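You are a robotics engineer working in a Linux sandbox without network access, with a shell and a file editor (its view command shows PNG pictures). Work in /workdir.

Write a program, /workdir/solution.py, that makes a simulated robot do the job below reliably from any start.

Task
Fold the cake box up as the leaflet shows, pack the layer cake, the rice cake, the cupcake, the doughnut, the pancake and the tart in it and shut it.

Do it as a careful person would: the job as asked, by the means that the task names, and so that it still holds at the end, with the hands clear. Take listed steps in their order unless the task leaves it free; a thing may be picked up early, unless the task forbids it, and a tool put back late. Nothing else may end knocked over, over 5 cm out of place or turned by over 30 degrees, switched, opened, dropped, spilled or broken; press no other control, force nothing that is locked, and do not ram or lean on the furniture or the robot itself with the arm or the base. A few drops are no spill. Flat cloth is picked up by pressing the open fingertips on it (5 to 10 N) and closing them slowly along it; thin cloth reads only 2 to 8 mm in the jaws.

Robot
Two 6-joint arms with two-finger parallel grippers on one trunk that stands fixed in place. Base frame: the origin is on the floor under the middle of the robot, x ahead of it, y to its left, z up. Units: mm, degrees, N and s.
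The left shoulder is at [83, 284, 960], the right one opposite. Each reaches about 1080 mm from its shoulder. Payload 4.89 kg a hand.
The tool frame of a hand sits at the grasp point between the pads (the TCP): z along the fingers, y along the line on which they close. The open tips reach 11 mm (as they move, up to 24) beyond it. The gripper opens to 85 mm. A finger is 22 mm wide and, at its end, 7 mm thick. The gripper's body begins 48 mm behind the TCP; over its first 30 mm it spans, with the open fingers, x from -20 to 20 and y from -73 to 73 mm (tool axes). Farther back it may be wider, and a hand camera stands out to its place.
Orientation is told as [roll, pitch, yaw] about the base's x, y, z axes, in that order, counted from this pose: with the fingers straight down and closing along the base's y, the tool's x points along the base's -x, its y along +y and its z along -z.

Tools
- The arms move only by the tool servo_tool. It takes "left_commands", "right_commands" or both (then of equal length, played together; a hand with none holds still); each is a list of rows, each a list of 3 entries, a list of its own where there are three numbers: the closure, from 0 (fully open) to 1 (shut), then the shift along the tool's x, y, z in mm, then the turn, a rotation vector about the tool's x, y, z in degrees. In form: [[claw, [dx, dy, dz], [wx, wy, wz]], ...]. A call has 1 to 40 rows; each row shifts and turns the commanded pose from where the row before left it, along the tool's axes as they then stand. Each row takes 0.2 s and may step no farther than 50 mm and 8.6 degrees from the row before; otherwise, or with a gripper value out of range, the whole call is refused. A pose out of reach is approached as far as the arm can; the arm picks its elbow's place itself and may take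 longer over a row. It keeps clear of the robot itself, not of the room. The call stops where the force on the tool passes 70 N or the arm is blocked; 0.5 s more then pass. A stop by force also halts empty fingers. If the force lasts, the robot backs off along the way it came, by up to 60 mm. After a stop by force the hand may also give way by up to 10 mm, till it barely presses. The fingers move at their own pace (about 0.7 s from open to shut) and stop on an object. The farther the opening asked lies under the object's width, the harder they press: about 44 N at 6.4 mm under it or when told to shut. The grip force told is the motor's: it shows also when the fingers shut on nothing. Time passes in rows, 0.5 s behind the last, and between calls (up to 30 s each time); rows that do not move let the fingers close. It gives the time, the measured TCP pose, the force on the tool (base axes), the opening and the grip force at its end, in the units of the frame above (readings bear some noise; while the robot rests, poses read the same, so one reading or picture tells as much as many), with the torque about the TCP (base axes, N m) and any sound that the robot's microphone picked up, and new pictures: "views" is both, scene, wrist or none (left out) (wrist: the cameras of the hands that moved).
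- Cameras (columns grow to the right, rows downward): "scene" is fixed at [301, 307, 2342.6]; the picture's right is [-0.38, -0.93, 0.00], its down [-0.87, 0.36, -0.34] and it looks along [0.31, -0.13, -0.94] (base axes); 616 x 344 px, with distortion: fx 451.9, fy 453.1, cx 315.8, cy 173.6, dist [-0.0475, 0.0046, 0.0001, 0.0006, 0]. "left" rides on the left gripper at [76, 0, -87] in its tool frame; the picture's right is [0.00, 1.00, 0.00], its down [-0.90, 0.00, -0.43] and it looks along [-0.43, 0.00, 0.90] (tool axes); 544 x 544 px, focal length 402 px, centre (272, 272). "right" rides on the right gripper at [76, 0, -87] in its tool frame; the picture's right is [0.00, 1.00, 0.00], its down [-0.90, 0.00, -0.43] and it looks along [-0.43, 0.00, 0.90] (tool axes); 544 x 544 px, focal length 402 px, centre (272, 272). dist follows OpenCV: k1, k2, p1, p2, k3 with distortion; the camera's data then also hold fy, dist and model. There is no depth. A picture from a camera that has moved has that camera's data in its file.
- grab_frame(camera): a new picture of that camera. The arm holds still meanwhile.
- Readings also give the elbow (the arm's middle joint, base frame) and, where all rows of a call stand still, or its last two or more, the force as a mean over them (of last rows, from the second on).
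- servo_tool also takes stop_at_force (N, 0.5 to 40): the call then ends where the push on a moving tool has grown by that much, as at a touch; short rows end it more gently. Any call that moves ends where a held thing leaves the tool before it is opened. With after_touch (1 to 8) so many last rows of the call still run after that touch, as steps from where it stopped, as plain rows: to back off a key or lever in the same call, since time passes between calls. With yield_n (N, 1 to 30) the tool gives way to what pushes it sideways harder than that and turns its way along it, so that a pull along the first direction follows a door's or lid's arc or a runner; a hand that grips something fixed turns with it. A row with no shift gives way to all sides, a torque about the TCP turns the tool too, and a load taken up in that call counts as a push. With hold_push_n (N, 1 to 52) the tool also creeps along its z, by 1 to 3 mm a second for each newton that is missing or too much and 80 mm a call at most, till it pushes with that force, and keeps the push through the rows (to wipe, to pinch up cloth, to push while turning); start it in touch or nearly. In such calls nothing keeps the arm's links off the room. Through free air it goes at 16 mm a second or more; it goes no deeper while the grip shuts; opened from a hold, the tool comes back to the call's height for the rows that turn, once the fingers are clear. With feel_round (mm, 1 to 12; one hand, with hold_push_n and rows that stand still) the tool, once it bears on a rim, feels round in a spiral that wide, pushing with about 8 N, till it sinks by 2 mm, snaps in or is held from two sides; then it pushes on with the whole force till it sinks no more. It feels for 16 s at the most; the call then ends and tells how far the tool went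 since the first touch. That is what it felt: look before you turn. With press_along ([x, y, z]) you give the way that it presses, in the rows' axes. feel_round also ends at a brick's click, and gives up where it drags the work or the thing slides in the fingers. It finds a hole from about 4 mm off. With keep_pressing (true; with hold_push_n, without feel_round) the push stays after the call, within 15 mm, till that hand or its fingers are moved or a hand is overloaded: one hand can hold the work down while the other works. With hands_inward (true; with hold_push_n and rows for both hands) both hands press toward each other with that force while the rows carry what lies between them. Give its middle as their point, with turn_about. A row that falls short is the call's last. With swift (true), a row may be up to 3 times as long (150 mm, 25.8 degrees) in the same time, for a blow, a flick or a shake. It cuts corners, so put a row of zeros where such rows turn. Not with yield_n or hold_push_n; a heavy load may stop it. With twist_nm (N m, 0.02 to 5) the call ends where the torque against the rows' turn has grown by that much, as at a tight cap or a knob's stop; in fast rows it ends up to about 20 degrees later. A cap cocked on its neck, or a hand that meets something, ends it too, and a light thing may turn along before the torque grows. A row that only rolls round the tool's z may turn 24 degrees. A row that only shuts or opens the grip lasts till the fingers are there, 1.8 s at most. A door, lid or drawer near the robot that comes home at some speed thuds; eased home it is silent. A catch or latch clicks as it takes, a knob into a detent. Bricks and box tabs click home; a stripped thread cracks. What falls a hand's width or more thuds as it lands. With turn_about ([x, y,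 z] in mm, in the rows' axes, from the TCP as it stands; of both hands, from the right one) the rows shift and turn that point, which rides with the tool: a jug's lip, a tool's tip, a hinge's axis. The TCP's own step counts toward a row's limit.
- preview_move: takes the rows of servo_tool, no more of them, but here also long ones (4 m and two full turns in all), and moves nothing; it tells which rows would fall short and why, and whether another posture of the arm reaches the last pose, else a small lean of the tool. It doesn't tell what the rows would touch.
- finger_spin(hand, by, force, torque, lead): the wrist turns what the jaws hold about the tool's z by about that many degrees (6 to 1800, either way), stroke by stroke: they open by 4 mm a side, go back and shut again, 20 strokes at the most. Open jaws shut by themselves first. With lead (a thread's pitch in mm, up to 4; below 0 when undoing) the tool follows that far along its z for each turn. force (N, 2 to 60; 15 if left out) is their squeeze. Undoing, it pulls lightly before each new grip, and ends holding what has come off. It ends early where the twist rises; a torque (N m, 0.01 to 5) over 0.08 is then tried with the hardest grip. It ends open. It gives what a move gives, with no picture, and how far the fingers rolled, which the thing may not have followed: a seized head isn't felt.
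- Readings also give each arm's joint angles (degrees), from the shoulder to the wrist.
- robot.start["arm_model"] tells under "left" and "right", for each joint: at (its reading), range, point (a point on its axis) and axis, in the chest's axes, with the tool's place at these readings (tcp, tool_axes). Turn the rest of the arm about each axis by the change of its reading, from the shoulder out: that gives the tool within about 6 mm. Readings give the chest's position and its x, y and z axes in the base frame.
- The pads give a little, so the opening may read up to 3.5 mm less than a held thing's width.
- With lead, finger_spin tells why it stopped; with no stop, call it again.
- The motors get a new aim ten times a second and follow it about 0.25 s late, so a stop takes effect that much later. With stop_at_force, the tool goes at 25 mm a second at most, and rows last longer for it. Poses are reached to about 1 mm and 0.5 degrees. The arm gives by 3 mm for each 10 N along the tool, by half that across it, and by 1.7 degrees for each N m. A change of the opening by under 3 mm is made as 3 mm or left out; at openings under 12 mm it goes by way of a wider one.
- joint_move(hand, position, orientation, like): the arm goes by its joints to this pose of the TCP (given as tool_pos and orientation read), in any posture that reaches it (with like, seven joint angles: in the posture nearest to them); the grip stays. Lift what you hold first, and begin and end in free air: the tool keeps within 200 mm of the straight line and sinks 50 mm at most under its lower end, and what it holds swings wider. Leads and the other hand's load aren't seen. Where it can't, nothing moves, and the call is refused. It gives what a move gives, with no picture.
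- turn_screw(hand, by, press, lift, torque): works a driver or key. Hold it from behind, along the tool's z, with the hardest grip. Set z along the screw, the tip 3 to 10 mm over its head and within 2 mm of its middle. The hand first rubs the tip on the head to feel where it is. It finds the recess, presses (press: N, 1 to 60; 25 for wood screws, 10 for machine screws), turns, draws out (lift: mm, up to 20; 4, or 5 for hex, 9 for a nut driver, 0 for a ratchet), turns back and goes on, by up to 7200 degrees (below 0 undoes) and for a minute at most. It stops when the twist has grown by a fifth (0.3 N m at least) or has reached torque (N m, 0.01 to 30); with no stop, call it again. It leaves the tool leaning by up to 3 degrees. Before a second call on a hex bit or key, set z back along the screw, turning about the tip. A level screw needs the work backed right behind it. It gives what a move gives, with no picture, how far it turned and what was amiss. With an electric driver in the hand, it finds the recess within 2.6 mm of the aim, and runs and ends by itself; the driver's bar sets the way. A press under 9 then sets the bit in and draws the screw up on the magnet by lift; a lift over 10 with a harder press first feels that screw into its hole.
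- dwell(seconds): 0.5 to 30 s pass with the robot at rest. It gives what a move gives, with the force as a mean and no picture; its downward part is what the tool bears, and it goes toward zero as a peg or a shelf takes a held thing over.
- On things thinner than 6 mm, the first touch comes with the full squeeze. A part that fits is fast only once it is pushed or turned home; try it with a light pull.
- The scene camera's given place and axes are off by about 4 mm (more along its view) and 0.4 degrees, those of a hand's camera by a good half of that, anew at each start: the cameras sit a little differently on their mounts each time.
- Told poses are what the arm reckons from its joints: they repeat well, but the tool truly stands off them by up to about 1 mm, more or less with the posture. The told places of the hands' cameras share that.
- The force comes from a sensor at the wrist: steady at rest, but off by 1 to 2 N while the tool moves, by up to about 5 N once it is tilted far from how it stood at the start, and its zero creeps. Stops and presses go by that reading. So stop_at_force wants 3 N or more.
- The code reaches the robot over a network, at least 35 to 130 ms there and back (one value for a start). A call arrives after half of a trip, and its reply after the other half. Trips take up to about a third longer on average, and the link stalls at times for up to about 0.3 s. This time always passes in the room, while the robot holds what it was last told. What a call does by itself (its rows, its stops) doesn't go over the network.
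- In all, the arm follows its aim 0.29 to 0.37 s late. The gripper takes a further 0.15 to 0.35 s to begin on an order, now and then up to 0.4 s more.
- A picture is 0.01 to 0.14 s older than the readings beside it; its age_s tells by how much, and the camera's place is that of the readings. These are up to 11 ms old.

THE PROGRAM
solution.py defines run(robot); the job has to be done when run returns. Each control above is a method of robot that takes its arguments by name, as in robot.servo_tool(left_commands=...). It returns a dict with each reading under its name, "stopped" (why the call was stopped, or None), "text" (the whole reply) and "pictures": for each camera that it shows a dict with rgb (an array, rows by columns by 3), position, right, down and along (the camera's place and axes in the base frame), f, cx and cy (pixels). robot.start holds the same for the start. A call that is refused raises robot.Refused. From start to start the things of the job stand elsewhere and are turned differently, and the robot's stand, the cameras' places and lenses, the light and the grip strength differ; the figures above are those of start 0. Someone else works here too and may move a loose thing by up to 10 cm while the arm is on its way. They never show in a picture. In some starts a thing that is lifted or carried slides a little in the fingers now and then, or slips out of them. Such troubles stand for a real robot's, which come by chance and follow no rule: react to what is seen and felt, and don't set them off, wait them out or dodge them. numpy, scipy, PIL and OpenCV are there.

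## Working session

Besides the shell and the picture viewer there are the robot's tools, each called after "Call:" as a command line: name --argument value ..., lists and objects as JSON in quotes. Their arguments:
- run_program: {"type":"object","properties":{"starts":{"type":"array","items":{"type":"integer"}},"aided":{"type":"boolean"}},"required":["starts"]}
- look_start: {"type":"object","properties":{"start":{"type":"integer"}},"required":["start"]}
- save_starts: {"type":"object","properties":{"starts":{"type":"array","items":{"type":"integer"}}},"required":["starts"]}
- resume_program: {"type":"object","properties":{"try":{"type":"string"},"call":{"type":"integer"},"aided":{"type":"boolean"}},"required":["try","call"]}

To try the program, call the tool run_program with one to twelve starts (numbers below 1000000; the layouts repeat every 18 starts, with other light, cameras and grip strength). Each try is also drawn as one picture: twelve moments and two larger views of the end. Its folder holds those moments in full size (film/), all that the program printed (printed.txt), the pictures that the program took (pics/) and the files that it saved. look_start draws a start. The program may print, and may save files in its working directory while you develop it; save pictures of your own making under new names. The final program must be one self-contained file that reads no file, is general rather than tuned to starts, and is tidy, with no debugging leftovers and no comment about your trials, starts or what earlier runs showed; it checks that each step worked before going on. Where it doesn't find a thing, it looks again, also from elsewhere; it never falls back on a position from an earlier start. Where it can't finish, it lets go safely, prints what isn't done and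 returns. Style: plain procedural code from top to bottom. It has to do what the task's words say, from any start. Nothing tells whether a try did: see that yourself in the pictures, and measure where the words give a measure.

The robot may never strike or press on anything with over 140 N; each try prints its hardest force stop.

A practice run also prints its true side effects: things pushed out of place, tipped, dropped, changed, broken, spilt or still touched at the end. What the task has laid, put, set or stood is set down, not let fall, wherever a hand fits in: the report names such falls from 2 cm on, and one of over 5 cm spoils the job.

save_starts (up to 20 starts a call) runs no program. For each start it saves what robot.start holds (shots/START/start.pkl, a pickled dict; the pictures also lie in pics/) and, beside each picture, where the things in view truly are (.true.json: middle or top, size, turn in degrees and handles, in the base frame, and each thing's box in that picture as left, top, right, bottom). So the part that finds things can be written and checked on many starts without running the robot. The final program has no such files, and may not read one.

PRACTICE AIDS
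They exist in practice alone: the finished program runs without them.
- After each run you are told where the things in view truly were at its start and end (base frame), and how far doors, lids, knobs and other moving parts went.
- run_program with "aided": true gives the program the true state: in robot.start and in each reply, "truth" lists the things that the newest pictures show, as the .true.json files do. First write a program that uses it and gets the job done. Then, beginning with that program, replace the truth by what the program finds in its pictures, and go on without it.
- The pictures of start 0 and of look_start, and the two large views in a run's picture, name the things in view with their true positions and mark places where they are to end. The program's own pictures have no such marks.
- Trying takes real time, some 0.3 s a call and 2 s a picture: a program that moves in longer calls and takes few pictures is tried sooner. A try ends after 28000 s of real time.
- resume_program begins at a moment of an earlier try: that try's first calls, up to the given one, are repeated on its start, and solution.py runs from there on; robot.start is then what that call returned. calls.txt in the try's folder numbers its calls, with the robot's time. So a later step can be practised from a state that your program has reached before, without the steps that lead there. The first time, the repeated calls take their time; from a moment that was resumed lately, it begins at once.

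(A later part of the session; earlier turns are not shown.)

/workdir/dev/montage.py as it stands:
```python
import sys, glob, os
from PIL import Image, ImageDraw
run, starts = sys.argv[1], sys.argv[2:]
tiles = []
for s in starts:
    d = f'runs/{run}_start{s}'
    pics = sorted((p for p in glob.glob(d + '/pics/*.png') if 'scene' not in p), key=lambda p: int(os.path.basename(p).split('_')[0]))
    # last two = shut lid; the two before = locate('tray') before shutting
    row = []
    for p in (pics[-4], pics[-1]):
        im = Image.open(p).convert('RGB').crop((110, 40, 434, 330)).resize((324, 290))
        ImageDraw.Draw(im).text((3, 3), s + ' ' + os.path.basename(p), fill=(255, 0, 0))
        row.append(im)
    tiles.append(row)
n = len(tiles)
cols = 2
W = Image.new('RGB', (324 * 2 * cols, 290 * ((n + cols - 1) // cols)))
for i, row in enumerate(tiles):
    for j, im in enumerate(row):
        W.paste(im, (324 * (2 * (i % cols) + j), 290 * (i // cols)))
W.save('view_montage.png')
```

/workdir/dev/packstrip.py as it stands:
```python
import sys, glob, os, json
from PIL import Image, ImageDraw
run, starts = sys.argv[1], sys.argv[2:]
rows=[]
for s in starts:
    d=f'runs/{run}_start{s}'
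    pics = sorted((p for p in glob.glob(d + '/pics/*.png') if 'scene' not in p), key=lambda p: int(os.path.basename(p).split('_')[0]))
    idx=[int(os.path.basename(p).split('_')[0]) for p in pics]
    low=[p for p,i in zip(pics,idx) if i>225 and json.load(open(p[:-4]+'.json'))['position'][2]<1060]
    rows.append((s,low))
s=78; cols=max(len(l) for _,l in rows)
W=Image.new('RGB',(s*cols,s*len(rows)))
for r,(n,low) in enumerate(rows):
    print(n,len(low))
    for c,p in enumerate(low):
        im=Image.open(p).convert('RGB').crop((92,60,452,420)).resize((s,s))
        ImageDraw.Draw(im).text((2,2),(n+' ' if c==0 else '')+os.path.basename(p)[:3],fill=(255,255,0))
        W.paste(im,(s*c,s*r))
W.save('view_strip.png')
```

Call:
run_program --starts '[218,203,222,206,209,213]' --aided false

```text
start 218: the program ran to its end; ended at 871 s after 410 calls; force stops 0; side effects: none; picture: runs/085_start218/film.png
truly, at the start (base frame, mm): cake box middle [838.0, 115.0, 741.0], turned 154.0 degrees; layer cake middle [810.0, 428.0, 765.0], turned -34.0 degrees; cake box inside top [837.0, 114.0, 743.0], turned 154.0 degrees; rice cake middle [746.0, -427.0, 765.0], turned -20.0 degrees; cupcake middle [868.0, 490.0, 767.0], turned -46.0 degrees; doughnut middle [788.0, -353.0, 760.0], turned -32.0 degrees; pancake middle [927.0, 552.0, 761.0], turned -31.0 degrees; tart middle [829.0, -278.0, 761.0], turned -17.0 degrees; cake box right lid wing middle [647.0, -25.0, 741.0], turned to 0.0 degrees (shut 90.0, open 0.0); cake box lid flap middle [706.0, -157.0, 741.0], turned to 0.0 degrees (shut 90.0, open 0.0); cake box lid middle [748.0, -70.0, 741.0], turned to 0.0 degrees (shut 90.0, open 0.0); cake box right side middle [729.0, 168.0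, 741.0], turned to 0.0 degrees (shut 90.0, open 0.0); cake box right back ear middle [684.0, 73.0, 741.0], turned to 0.0 degrees (shut 90.0, open 0.0); cake box right front ear middle [777.0, 264.0, 741.0], turned to -0.0 degrees (shut 90.0, open 0.0); cake box back wall middle [792.0, 20.0, 741.0], turned to -0.0 degrees (shut 90.0, open 0.0); cake box left lid wing middle [846.0, -122.0, 741.0], turned to 0.0 degrees (shut 90.0, open 0.0)
truly, at the end (base frame, mm): cake box inside top [757.0, 139.0, 743.0], turned 179.0 degrees; leaf board middle [868.0, 490.0, 745.0], turned -41.0 degrees; leaf board middle [788.0, -353.0, 745.0], turned -27.0 degrees; cake box wall top middle [758.0, 220.0, 789.0], turned to 94.2 degrees (shut 90.0, open 0.0); cake box front wall middle [758.0, 223.0, 766.0], turned to 89.4 degrees (shut 90.0, open 0.0); cake box back wall middle [755.0, 59.0, 766.0], turned to 87.6 degrees (shut 90.0, open 0.0); cake box inner wall middle [758.0, 216.0, 765.0], turned to 85.0 degrees (shut 90.0, open 0.0); cake box right front ear middle [691.0, 221.0, 766.0], turned to 89.6 degrees (shut 90.0, open 0.0); cake box lid flap middle [758.0, 211.0, 765.0], turned to 85.4 degrees (shut 90.0, open 0.0); cake box lid middle [756.0, 134.0, 787.0], turned to 94.3 degrees (shut 90.0, open 0.0); cake box right lid wing middle [666.0, 139.0, 768.0], turned to 95.3 degrees (shut 90.0, open 0.0); cake box right side middle [660.0, 143.0, 766.0], turned to 90.0 degrees (shut 90.0, open 0.0); cake box left lid wing middle [847.0, 135.0, 768.0], turned to 94.9 degrees (shut 90.0, open 0.0); cake box left side middle [853.0, 139.0, 766.0], turned to 89.7 degrees (shut 90.0, open 0.0)
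truly, parts that move: cake box right lid wing turns from 90 (shut) to 0 (open) degrees: 0 at the start, -0.1 to 162.6 on the way, 95.3 at the end; cake box lid flap turns from 90 (shut) to 0 (open) degrees: 0 at the start, 0 to 103.4 on the way, 85.4 at the end; cake box lid turns from 90 (shut) to 0 (open) degrees: 0 at the start, -1.2 to 94.3 on the way, 94.3 at the end; cake box right side turns from 90 (shut) to 0 (open) degrees: 0 at the start, 0 to 149.6 on the way, 90 at the end; cake box right back ear turns from 90 (shut) to 0 (open) degrees: 0 at the start, -40.5 to 162.9 on the way, 91.1 at the end; cake box right front ear turns from 90 (shut) to 0 (open) degrees: -0 at the start, -40.5 to 160.3 on the way, 89.6 at the end; cake box back wall turns from 90 (shut) to 0 (open) degrees: -0 at the start, -0 to 90.7 on the way, 87.6 at the end; cake box left lid wing turns from 90 (shut) to 0 (open) degrees: 0 at the start, 0 to 161.9 on the way, 94.9 at the end
The box is folded, packed and shut.

start 203: the program ran to its end; ended at 878 s after 418 calls; force stops 0; side effects: none; picture: runs/085_start203/film.png
truly, at the start (base frame, mm): cake box middle [788.0, -121.0, 741.0], turned 10.0 degrees; layer cake middle [885.0, 280.0, 765.0], turned 73.0 degrees; cake box inside top [788.0, -119.0, 743.0], turned 10.0 degrees; rice cake middle [805.0, -437.0, 765.0], turned -86.0 degrees; cupcake middle [809.0, 318.0, 767.0], turned 61.0 degrees; doughnut middle [890.0, -446.0, 760.0], turned -98.0 degrees; pancake middle [733.0, 357.0, 761.0], turned 76.0 degrees; tart middle [975.0, -455.0, 761.0], turned -83.0 degrees; cake box left front ear middle [688.0, -247.0, 741.0], turned to -0.0 degrees (shut 90.0, open 0.0); cake box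 inner wall middle [815.0, -279.0, 741.0], turned to 0.0 degrees (shut 90.0, open 0.0); cake box wall top middle [811.0, -252.0, 741.0], turned to -0.0 degrees (shut 90.0, open 0.0); cake box front wall middle [806.0, -225.0, 741.0], turned to -0.0 degrees (shut 90.0, open 0.0); cake box left side middle [669.0, -142.0, 741.0], turned to 0.0 degrees (shut 90.0, open 0.0); cake box left lid wing middle [644.0, 66.0, 741.0], turned to 0.0 degrees (shut 90.0, open 0.0); cake box lid flap middle [737.0, 177.0, 741.0], turned to 0.0 degrees (shut 90.0, open 0.0); leaf board middle [890.0, -446.0, 745.0], turned -93.0 degrees
truly, at the end (base frame, mm): cake box middle [708.0, -75.0, 741.0], turned 2.0 degrees; layer cake middle [761.0, -105.0, 758.0], turned 92.0 degrees; cake box inside top [708.0, -74.0, 743.0], turned 2.0 degrees; rice cake middle [657.0, -109.0, 758.0], turned -88.0 degrees; cupcake middle [709.0, -103.0, 760.0], turned 74.0 degrees; doughnut middle [653.0, -47.0, 753.0], turned -95.0 degrees; pancake middle [708.0, -36.0, 754.0], turned 92.0 degrees; tart middle [759.0, -42.0, 754.0], turned -78.0 degrees; leaf board middle [809.0, 318.0, 745.0], turned 66.0 degrees; cake box wall top middle [710.0, -154.0, 789.0], turned to 92.9 degrees (shut 90.0, open 0.0); leaf board middle [890.0, -446.0, 745.0], turned -93.0 degrees; cake box front wall middle [710.0, -157.0, 766.0], turned to 89.4 degrees (shut 90.0, open 0.0); cake box back wall middle [705.0, 7.0, 766.0], turned to 87.9 degrees (shut 90.0, open 0.0); cake box inner wall middle [710.0, -150.0, 766.0], turned to 86.3 degrees (shut 90.0, open 0.0); cake box lid flap middle [709.0, -146.0, 765.0], turned to 85.7 degrees (shut 90.0, open 0.0); cake box left back ear middle [636.0, -1.0, 766.0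], turned to 93.3 degrees (shut 90.0, open 0.0)
truly, parts that move: cake box left front ear turns from 90 (shut) to 0 (open) degrees: -0 at the start, -34.9 to 160.4 on the way, 89.6 at the end; cake box inner wall turns from 90 (shut) to 0 (open) degrees: 0 at the start, 0 to 108.9 on the way, 86.3 at the end; cake box wall top turns from 90 (shut) to 0 (open) degrees: -0 at the start, -0 to 97.8 on the way, 92.9 at the end; cake box front wall turns from 90 (shut) to 0 (open) degrees: -0 at the start, -0 to 90.5 on the way, 89.4 at the end; cake box left side turns from 90 (shut) to 0 (open) degrees: 0 at the start, -0.1 to 148.2 on the way, 89.7 at the end; cake box left lid wing turns from 90 (shut) to 0 (open) degrees: 0 at the start, -0.1 to 163.9 on the way, 96.1 at the end; cake box lid flap turns from 90 (shut) to 0 (open) degrees: 0 at the start, 0 to 103 on the way, 85.7 at the end; cake box left back ear turns from 90 (shut) to 0 (open) degrees: 0 at the start, -34.9 to 159.3 on the way, 93.3 at the end
The box is folded, packed and shut.

start 222: the program ran to its end; ended at 894 s after 428 calls; force stops 0; side effects: none; picture: runs/085_start222/film.png
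truly, at the start (base frame, mm): cake box middle [767.0, 5.0, 741.0], turned -161.0 degrees; layer cake middle [711.0, 414.0, 765.0], turned -85.0 degrees; cake box inside top [767.0, 3.0, 743.0], turned -161.0 degrees; rice cake middle [755.0, -373.0, 765.0], turned -153.0 degrees; cupcake middle [796.0, 407.0, 767.0], turned -97.0 degrees; doughnut middle [781.0, -455.0, 760.0], turned -165.0 degrees; pancake middle [881.0, 401.0, 761.0], turned -82.0 degrees; tart middle [807.0, -536.0, 761.0], turned -150.0 degrees; cake box right lid wing middle [729.0, -229.0, 741.0], turned to 0.0 degrees (shut 90.0, open 0.0); cake box right back ear middle [686.0, -133.0, 741.0], turned to 0.0 degrees (shut 90.0, open 0.0); cake box inner wall middle [716.0, 156.0, 741.0], turned to 0.0 degrees (shut 90.0, open 0.0); cake box wall top middle [725.0, 131.0, 741.0], turned to -0.0 degrees (shut 90.0, open 0.0); cake box right front ear middle [618.0, 68.0, 741.0], turned to -0.0 degrees (shut 90.0, open 0.0); cake box front wall middle [733.0, 105.0, 741.0], turned to -0.0 degrees (shut 90.0, open 0.0); cake box right side middle [652.0, -34.0, 741.0], turned to 0.0 degrees (shut 90.0, open 0.0); leaf board middle [796.0, 407.0, 745.0], turned -92.0 degrees
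truly, at the end (base frame, mm): cake box inside top [707.0, 72.0, 743.0], turned 179.0 degrees; leaf board middle [796.0, 407.0, 745.0], turned -92.0 degrees; cake box wall top middle [708.0, 152.0, 789.0], turned to 92.7 degrees (shut 90.0, open 0.0); leaf board middle [781.0, -455.0, 745.0], turned -160.0 degrees; cake box front wall middle [708.0, 155.0, 766.0], turned to 89.4 degrees (shut 90.0, open 0.0); cake box back wall middle [706.0, -9.0, 766.0], turned to 87.5 degrees (shut 90.0, open 0.0); cake box inner wall middle [708.0, 148.0, 766.0], turned to 86.5 degrees (shut 90.0, open 0.0); cake box right front ear middle [640.0, 153.0, 766.0], turned to 89.6 degrees (shut 90.0, open 0.0); cake box lid flap middle [708.0, 144.0, 766.0], turned to 85.6 degrees (shut 90.0, open 0.0); cake box lid middle [707.0, 67.0, 787.0], turned to 94.1 degrees (shut 90.0, open 0.0); cake box right lid wing middle [616.0, 70.0, 769.0], turned to 95.7 degrees (shut 90.0, open 0.0); cake box right side middle [610.0, 75.0, 766.0], turned to 89.7 degrees (shut 90.0, open 0.0); cake box left lid wing middle [797.0, 68.0, 769.0], turned to 95.1 degrees (shut 90.0, open 0.0); cake box left side middle [803.0, 72.0, 766.0], turned to 89.5 degrees (shut 90.0, open 0.0)
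truly, parts that move: cake box right lid wing turns from 90 (shut) to 0 (open) degrees: 0 at the start, 0 to 163.7 on the way, 95.7 at the end; cake box right back ear turns from 90 (shut) to 0 (open) degrees: 0 at the start, -31.1 to 162.1 on the way, 89.4 at the end; cake box inner wall turns from 90 (shut) to 0 (open) degrees: 0 at the start, 0 to 110.1 on the way, 86.5 at the end; cake box wall top turns from 90 (shut) to 0 (open) degrees: -0 at the start, -0 to 97.9 on the way, 92.7 at the end; cake box right front ear turns from 90 (shut) to 0 (open) degrees: -0 at the start, -31.2 to 160.3 on the way, 89.6 at the end; cake box front wall turns from 90 (shut) to 0 (open) degrees: -0 at the start, -0 to 90.5 on the way, 89.4 at the end; cake box right side turns from 90 (shut) to 0 (open) degrees: 0 at the start, -0.4 to 147.4 on the way, 89.7 at the end; cake box back wall turns from 90 (shut) to 0 (open) degrees: -0 at the start, -0 to 90.7 on the way, 87.5 at the end
The box is folded, packed and shut.

start 206: the program ran to its end; ended at 843 s after 394 calls; force stops 0; side effects: none; picture: runs/085_start206/film.png
truly, at the start (base frame, mm): cake box middle [846.0, 41.0, 741.0], turned 156.0 degrees; layer cake middle [799.0, 515.0, 765.0], turned -168.0 degrees; cake box inside top [846.0, 39.0, 743.0], turned 156.0 degrees; rice cake middle [879.0, -502.0, 765.0], turned 12.0 degrees; cupcake middle [803.0, 430.0, 767.0], turned -180.0 degrees; doughnut middle [876.0, -417.0, 760.0], turned 0.0 degrees; pancake middle [807.0, 345.0, 761.0], turned -165.0 degrees; tart middle [873.0, -332.0, 761.0], turned 15.0 degrees; cake box right lid wing middle [660.0, -105.0, 741.0], turned to 0.0 degrees (shut 90.0, open 0.0); cake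 box lid flap middle [723.0, -235.0, 741.0], turned to 0.0 degrees (shut 90.0, open 0.0); cake box right front ear middle [780.0, 188.0, 741.0], turned to -0.0 degrees (shut 90.0, open 0.0); cake box right back ear middle [693.0, -6.0, 741.0], turned to 0.0 degrees (shut 90.0, open 0.0); cake box lid middle [762.0, -148.0, 741.0], turned to -0.0 degrees (shut 90.0, open 0.0); leaf board middle [803.0, 430.0, 745.0], turned -175.0 degrees; cake box right side middle [736.0, 90.0, 741.0], turned to 0.0 degrees (shut 90.0, open 0.0); cake box back wall middle [803.0, -56.0, 741.0], turned to -0.0 degrees (shut 90.0, open 0.0)
truly, at the end (base frame, mm): cake box middle [807.0, 77.0, 741.0], turned -180.0 degrees; cake box inside top [807.0, 75.0, 743.0], turned -180.0 degrees; leaf board middle [803.0, 430.0, 745.0], turned -175.0 degrees; leaf board middle [876.0, -417.0, 745.0], turned 5.0 degrees; cake box wall top middle [807.0, 155.0, 790.0], turned to 90.5 degrees (shut 90.0, open 0.0); cake box front wall middle [807.0, 158.0, 766.0], turned to 89.4 degrees (shut 90.0, open 0.0); cake box inner wall middle [807.0, 151.0, 766.0], turned to 88.6 degrees (shut 90.0, open 0.0); cake box back wall middle [808.0, -6.0, 766.0], turned to 87.9 degrees (shut 90.0, open 0.0); cake box right front ear middle [740.0, 155.0, 766.0], turned to 89.6 degrees (shut 90.0, open 0.0); cake box lid flap middle [807.0, 147.0, 765.0], turned to 85.7 degrees (shut 90.0, open 0.0); cake box right back ear middle [738.0, -1.0, 766.0], turned to 92.8 degrees (shut 90.0, open 0.0); cake box lid middle [807.0, 70.0, 787.0], turned to 94.1 degrees (shut 90.0, open 0.0); cake box right side middle [711.0, 76.0, 766.0], turned to 89.6 degrees (shut 90.0, open 0.0); cake box right lid wing middle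 [717.0, 72.0, 768.0], turned to 96.0 degrees (shut 90.0, open 0.0); cake box left lid wing middle [897.0, 73.0, 768.0], turned to 96.7 degrees (shut 90.0, open 0.0); cake box left side middle [904.0, 77.0, 766.0], turned to 89.5 degrees (shut 90.0, open 0.0)
truly, parts that move: cake box right lid wing turns from 90 (shut) to 0 (open) degrees: 0 at the start, -0.8 to 163.7 on the way, 96 at the end; cake box lid flap turns from 90 (shut) to 0 (open) degrees: 0 at the start, 0 to 104.6 on the way, 85.7 at the end; cake box right front ear turns from 90 (shut) to 0 (open) degrees: -0 at the start, -32.4 to 158.1 on the way, 89.6 at the end; cake box right back ear turns from 90 (shut) to 0 (open) degrees: 0 at the start, -32.3 to 160.3 on the way, 92.8 at the end; cake box lid turns from 90 (shut) to 0 (open) degrees: -0 at the start, -0.5 to 94.1 on the way, 94.1 at the end; cake box right side turns from 90 (shut) to 0 (open) degrees: 0 at the start, -0.9 to 147.7 on the way, 89.6 at the end; cake box back wall turns from 90 (shut) to 0 (open) degrees: -0 at the start, -0 to 90.7 on the way, 87.9 at the end; cake box front wall turns from 90 (shut) to 0 (open) degrees: -0 at the start, -0 to 90.3 on the way, 89.4 at the end
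The box is folded, packed and shut.

start 209: the program ran to its end; ended at 859 s after 397 calls; force stops 0; side effects: none; picture: runs/085_start209/film.png
truly, at the start (base frame, mm): cake box middle [819.0, -74.0, 741.0], turned 5.0 degrees; layer cake middle [748.0, 389.0, 765.0], turned -114.0 degrees; cake box inside top [819.0, -72.0, 743.0], turned 5.0 degrees; rice cake middle [804.0, -566.0, 765.0], turned 22.0 degrees; cupcake middle [819.0, 342.0, 767.0], turned -126.0 degrees; doughnut middle [786.0, -483.0, 760.0], turned 10.0 degrees; pancake middle [889.0, 294.0, 761.0], turned -111.0 degrees; tart middle [768.0, -400.0, 761.0], turned 25.0 degrees; leaf board middle [786.0, -483.0, 745.0], turned 15.0 degrees; cake box left lid wing middle [692.0, 126.0, 741.0], turned to 0.0 degrees (shut 90.0, open 0.0); cake box left back ear middle [690.0, 21.0, 741.0], turned to 0.0 degrees (shut 90.0, open 0.0); cake box left front ear middle [708.0, -191.0, 741.0], turned to -0.0 degrees (shut 90.0, open 0.0); cake box inner wall middle [832.0, -233.0, 741.0], turned to 0.0 degrees (shut 90.0, open 0.0); cake box wall top middle [830.0, -207.0, 741.0], turned to -0.0 degrees (shut 90.0, open 0.0); cake box lid middle [802.0, 132.0, 741.0], turned to 0.0 degrees (shut 90.0, open 0.0); cake box lid flap middle [794.0, 227.0, 741.0], turned to 0.0 degrees (shut 90.0, open 0.0)
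truly, at the end (base frame, mm): cake box middle [707.0, -71.0, 741.0], turned 1.0 degrees; layer cake middle [658.0, -105.0, 758.0], turned -89.0 degrees; cake box inside top [707.0, -69.0, 743.0], turned 1.0 degrees; rice cake middle [757.0, -103.0, 758.0], turned 91.0 degrees; cupcake middle [709.0, -99.0, 760.0], turned -119.0 degrees; doughnut middle [759.0, -40.0, 753.0], turned 16.0 degrees; pancake middle [709.0, -33.0, 754.0], turned -89.0 degrees; tart middle [653.0, -41.0, 754.0], turned 25.0 degrees; leaf board middle [786.0, -483.0, 745.0], turned 15.0 degrees; leaf board middle [819.0, 343.0, 745.0], turned -121.0 degrees; cake box wall top middle [708.0, -149.0, 789.0], turned to 94.1 degrees (shut 90.0, open 0.0); cake box front wall middle [708.0, -153.0, 766.0], turned to 89.4 degrees (shut 90.0, open 0.0); cake box back wall middle [706.0, 12.0, 766.0], turned to 87.5 degrees (shut 90.0, open 0.0); cake box inner wall middle [708.0, -146.0, 765.0], turned to 85.0 degrees (shut 90.0, open 0.0); cake box lid flap middle [708.0, -141.0, 765.0], turned to 85.4 degrees (shut 90.0, open 0.0); cake box left back ear middle [636.0, 7.0, 765.0], turned to 89.4 degrees (shut 90.0, open 0.0)
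truly, parts that move: cake box left lid wing turns from 90 (shut) to 0 (open) degrees: 0 at the start, 0 to 163.1 on the way, 95.5 at the end; cake box left back ear turns from 90 (shut) to 0 (open) degrees: 0 at the start, -39.2 to 162.7 on the way, 89.4 at the end; cake box left front ear turns from 90 (shut) to 0 (open) degrees: -0 at the start, -39.3 to 153.8 on the way, 89.6 at the end; cake box inner wall turns from 90 (shut) to 0 (open) degrees: 0 at the start, 0 to 108.7 on the way, 85 at the end; cake box wall top turns from 90 (shut) to 0 (open) degrees: -0 at the start, -0 to 97.9 on the way, 94.1 at the end; cake box lid turns from 90 (shut) to 0 (open) degrees: 0 at the start, -1.3 to 94.2 on the way, 94.2 at the end; cake box lid flap turns from 90 (shut) to 0 (open) degrees: 0 at the start, 0 to 103.4 on the way, 85.4 at the end; cake box left side turns from 90 (shut) to 0 (open) degrees: 0 at the start, -0.5 to 149.3 on the way, 90.1 at the end
The box is folded, packed and shut.

start 213: the program ran to its end; ended at 905 s after 416 calls; force stops 0; side effects: none; picture: runs/085_start213/film.png
truly, at the start (base frame, mm): cake box middle [772.0, 45.0, 741.0], turned -161.0 degrees; layer cake middle [873.0, 461.0, 765.0], turned 106.0 degrees; cake box inside top [773.0, 44.0, 743.0], turned -161.0 degrees; rice cake middle [837.0, -469.0, 765.0], turned 47.0 degrees; cupcake middle [788.0, 451.0, 767.0], turned 94.0 degrees; doughnut middle [785.0, -401.0, 760.0], turned 35.0 degrees; pancake middle [703.0, 442.0, 761.0], turned 109.0 degrees; tart middle [733.0, -334.0, 761.0], turned 50.0 degrees; cake box right lid wing middle [736.0, -189.0, 741.0], turned to 0.0 degrees (shut 90.0, open 0.0); cake box right back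 ear middle [692.0, -93.0, 741.0], turned to 0.0 degrees (shut 90.0, open 0.0); cake box lid middle [839.0, -150.0, 741.0], turned to 0.0 degrees (shut 90.0, open 0.0); cake box inner wall middle [720.0, 197.0, 741.0], turned to 0.0 degrees (shut 90.0, open 0.0); cake box lid flap middle [870.0, -241.0, 741.0], turned to 0.0 degrees (shut 90.0, open 0.0); leaf board middle [785.0, -401.0, 745.0], turned 40.0 degrees; cake box right front ear middle [623.0, 108.0, 741.0], turned to -0.0 degrees (shut 90.0, open 0.0); cake box back wall middle [807.0, -55.0, 741.0], turned to -0.0 degrees (shut 90.0, open 0.0)
truly, at the end (base frame, mm): cake box inside top [707.0, 87.0, 743.0], turned 179.0 degrees; leaf board middle [788.0, 451.0, 745.0], turned 99.0 degrees; leaf board middle [785.0, -401.0, 745.0], turned 40.0 degrees; cake box wall top middle [708.0, 167.0, 789.0], turned to 92.1 degrees (shut 90.0, open 0.0); cake box front wall middle [708.0, 171.0, 766.0], turned to 89.4 degrees (shut 90.0, open 0.0); cake box back wall middle [706.0, 6.0, 766.0], turned to 87.5 degrees (shut 90.0, open 0.0); cake box inner wall middle [708.0, 163.0, 766.0], turned to 87.0 degrees (shut 90.0, open 0.0); cake box right front ear middle [641.0, 168.0, 766.0], turned to 89.6 degrees (shut 90.0, open 0.0); cake box lid flap middle [708.0, 159.0, 764.0], turned to 85.0 degrees (shut 90.0, open 0.0); cake box right back ear middle [636.0, 11.0, 766.0], turned to 89.4 degrees (shut 90.0, open 0.0); cake box lid middle [707.0, 82.0, 786.0], turned to 94.7 degrees (shut 90.0, open 0.0); cake box right lid wing middle [617.0, 85.0, 768.0], turned to 96.0 degrees (shut 90.0, open 0.0); cake box right side middle [610.0, 90.0, 766.0], turned to 89.6 degrees (shut 90.0, open 0.0); cake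 box left lid wing middle [797.0, 83.0, 768.0], turned to 95.6 degrees (shut 90.0, open 0.0); cake box left side middle [804.0, 87.0, 766.0], turned to 89.6 degrees (shut 90.0, open 0.0)
truly, parts that move: cake box right lid wing turns from 90 (shut) to 0 (open) degrees: 0 at the start, -0.4 to 164.2 on the way, 96 at the end; cake box right back ear turns from 90 (shut) to 0 (open) degrees: 0 at the start, -30.3 to 160.9 on the way, 89.4 at the end; cake box lid turns from 90 (shut) to 0 (open) degrees: 0 at the start, -1.2 to 94.7 on the way, 94.7 at the end; cake box inner wall turns from 90 (shut) to 0 (open) degrees: 0 at the start, 0 to 108.6 on the way, 87 at the end; cake box lid flap turns from 90 (shut) to 0 (open) degrees: 0 at the start, 0 to 105.5 on the way, 85 at the end; cake box right front ear turns from 90 (shut) to 0 (open) degrees: -0 at the start, -30.3 to 157.2 on the way, 89.6 at the end; cake box back wall turns from 90 (shut) to 0 (open) degrees: -0 at the start, -0 to 90.7 on the way, 87.5 at the end; cake box wall top turns from 90 (shut) to 0 (open) degrees: -0 at the start, -0 to 98 on the way, 92.1 at the end
The box is folded, packed and shut.
```

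```bash
cd /workdir; python3 dev/montage.py 085 218 203 222 206 209 213; python3 dev/packstrip.py 085 218 203 222 206 209 213; cmp solution.py good084/solution.py && cmp solution.py runs/085_start213/solution.py && echo same; grep -nE "truth|open\(|DEBUG|pickle|imwrite|\.save\(" solution.py; python3 -m pyflakes solution.py 2>/dev/null | head
```

```text
218 18
203 18
222 21
206 18
209 18
213 18
same
```

View /workdir/view_montage.png

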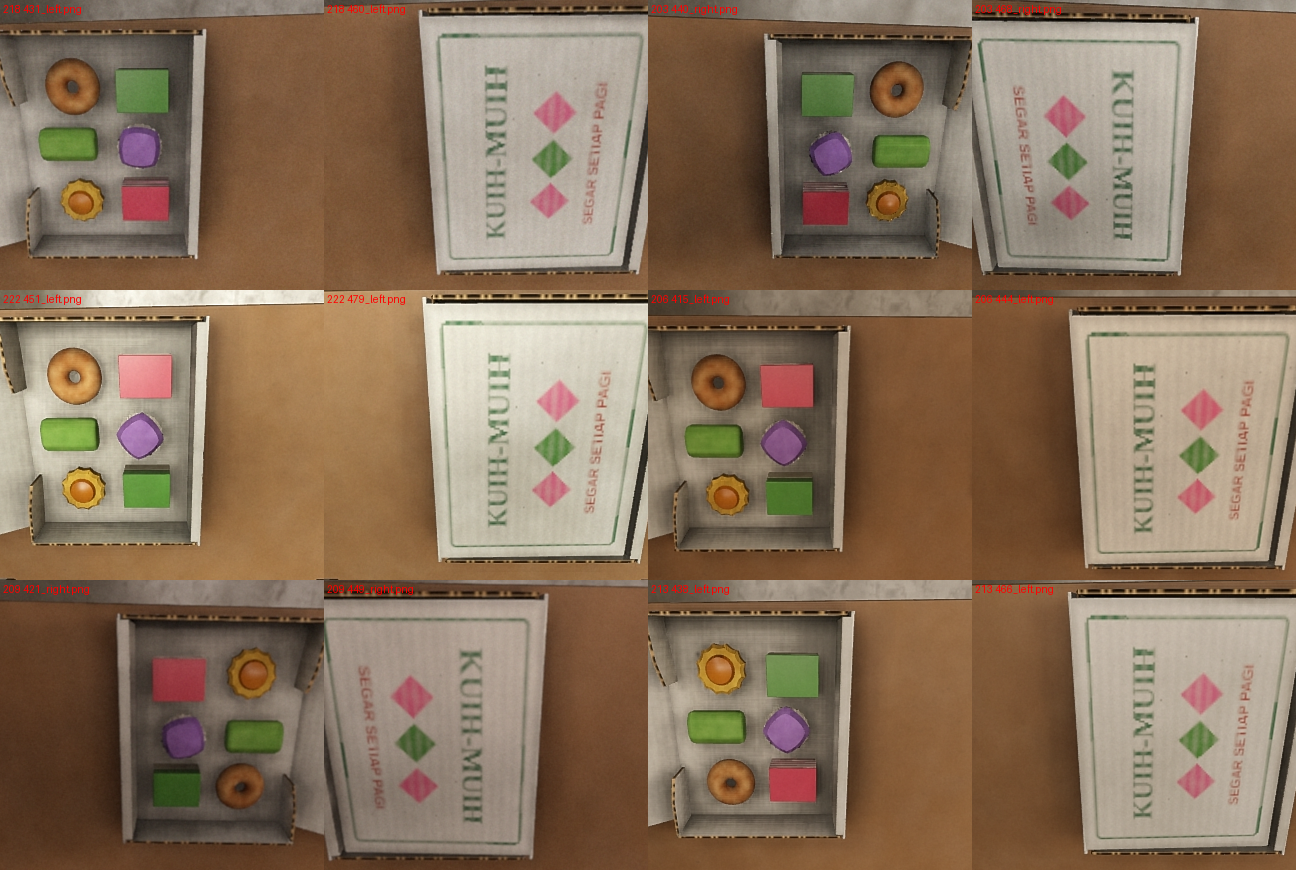

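View /workdir/view_strip.png

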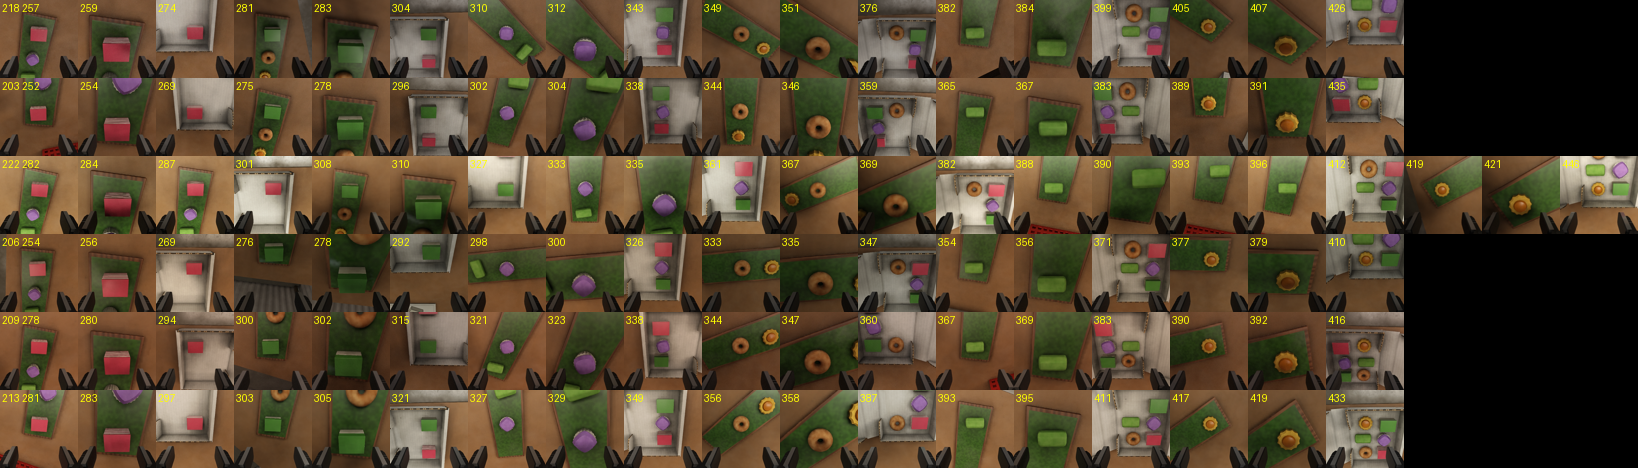

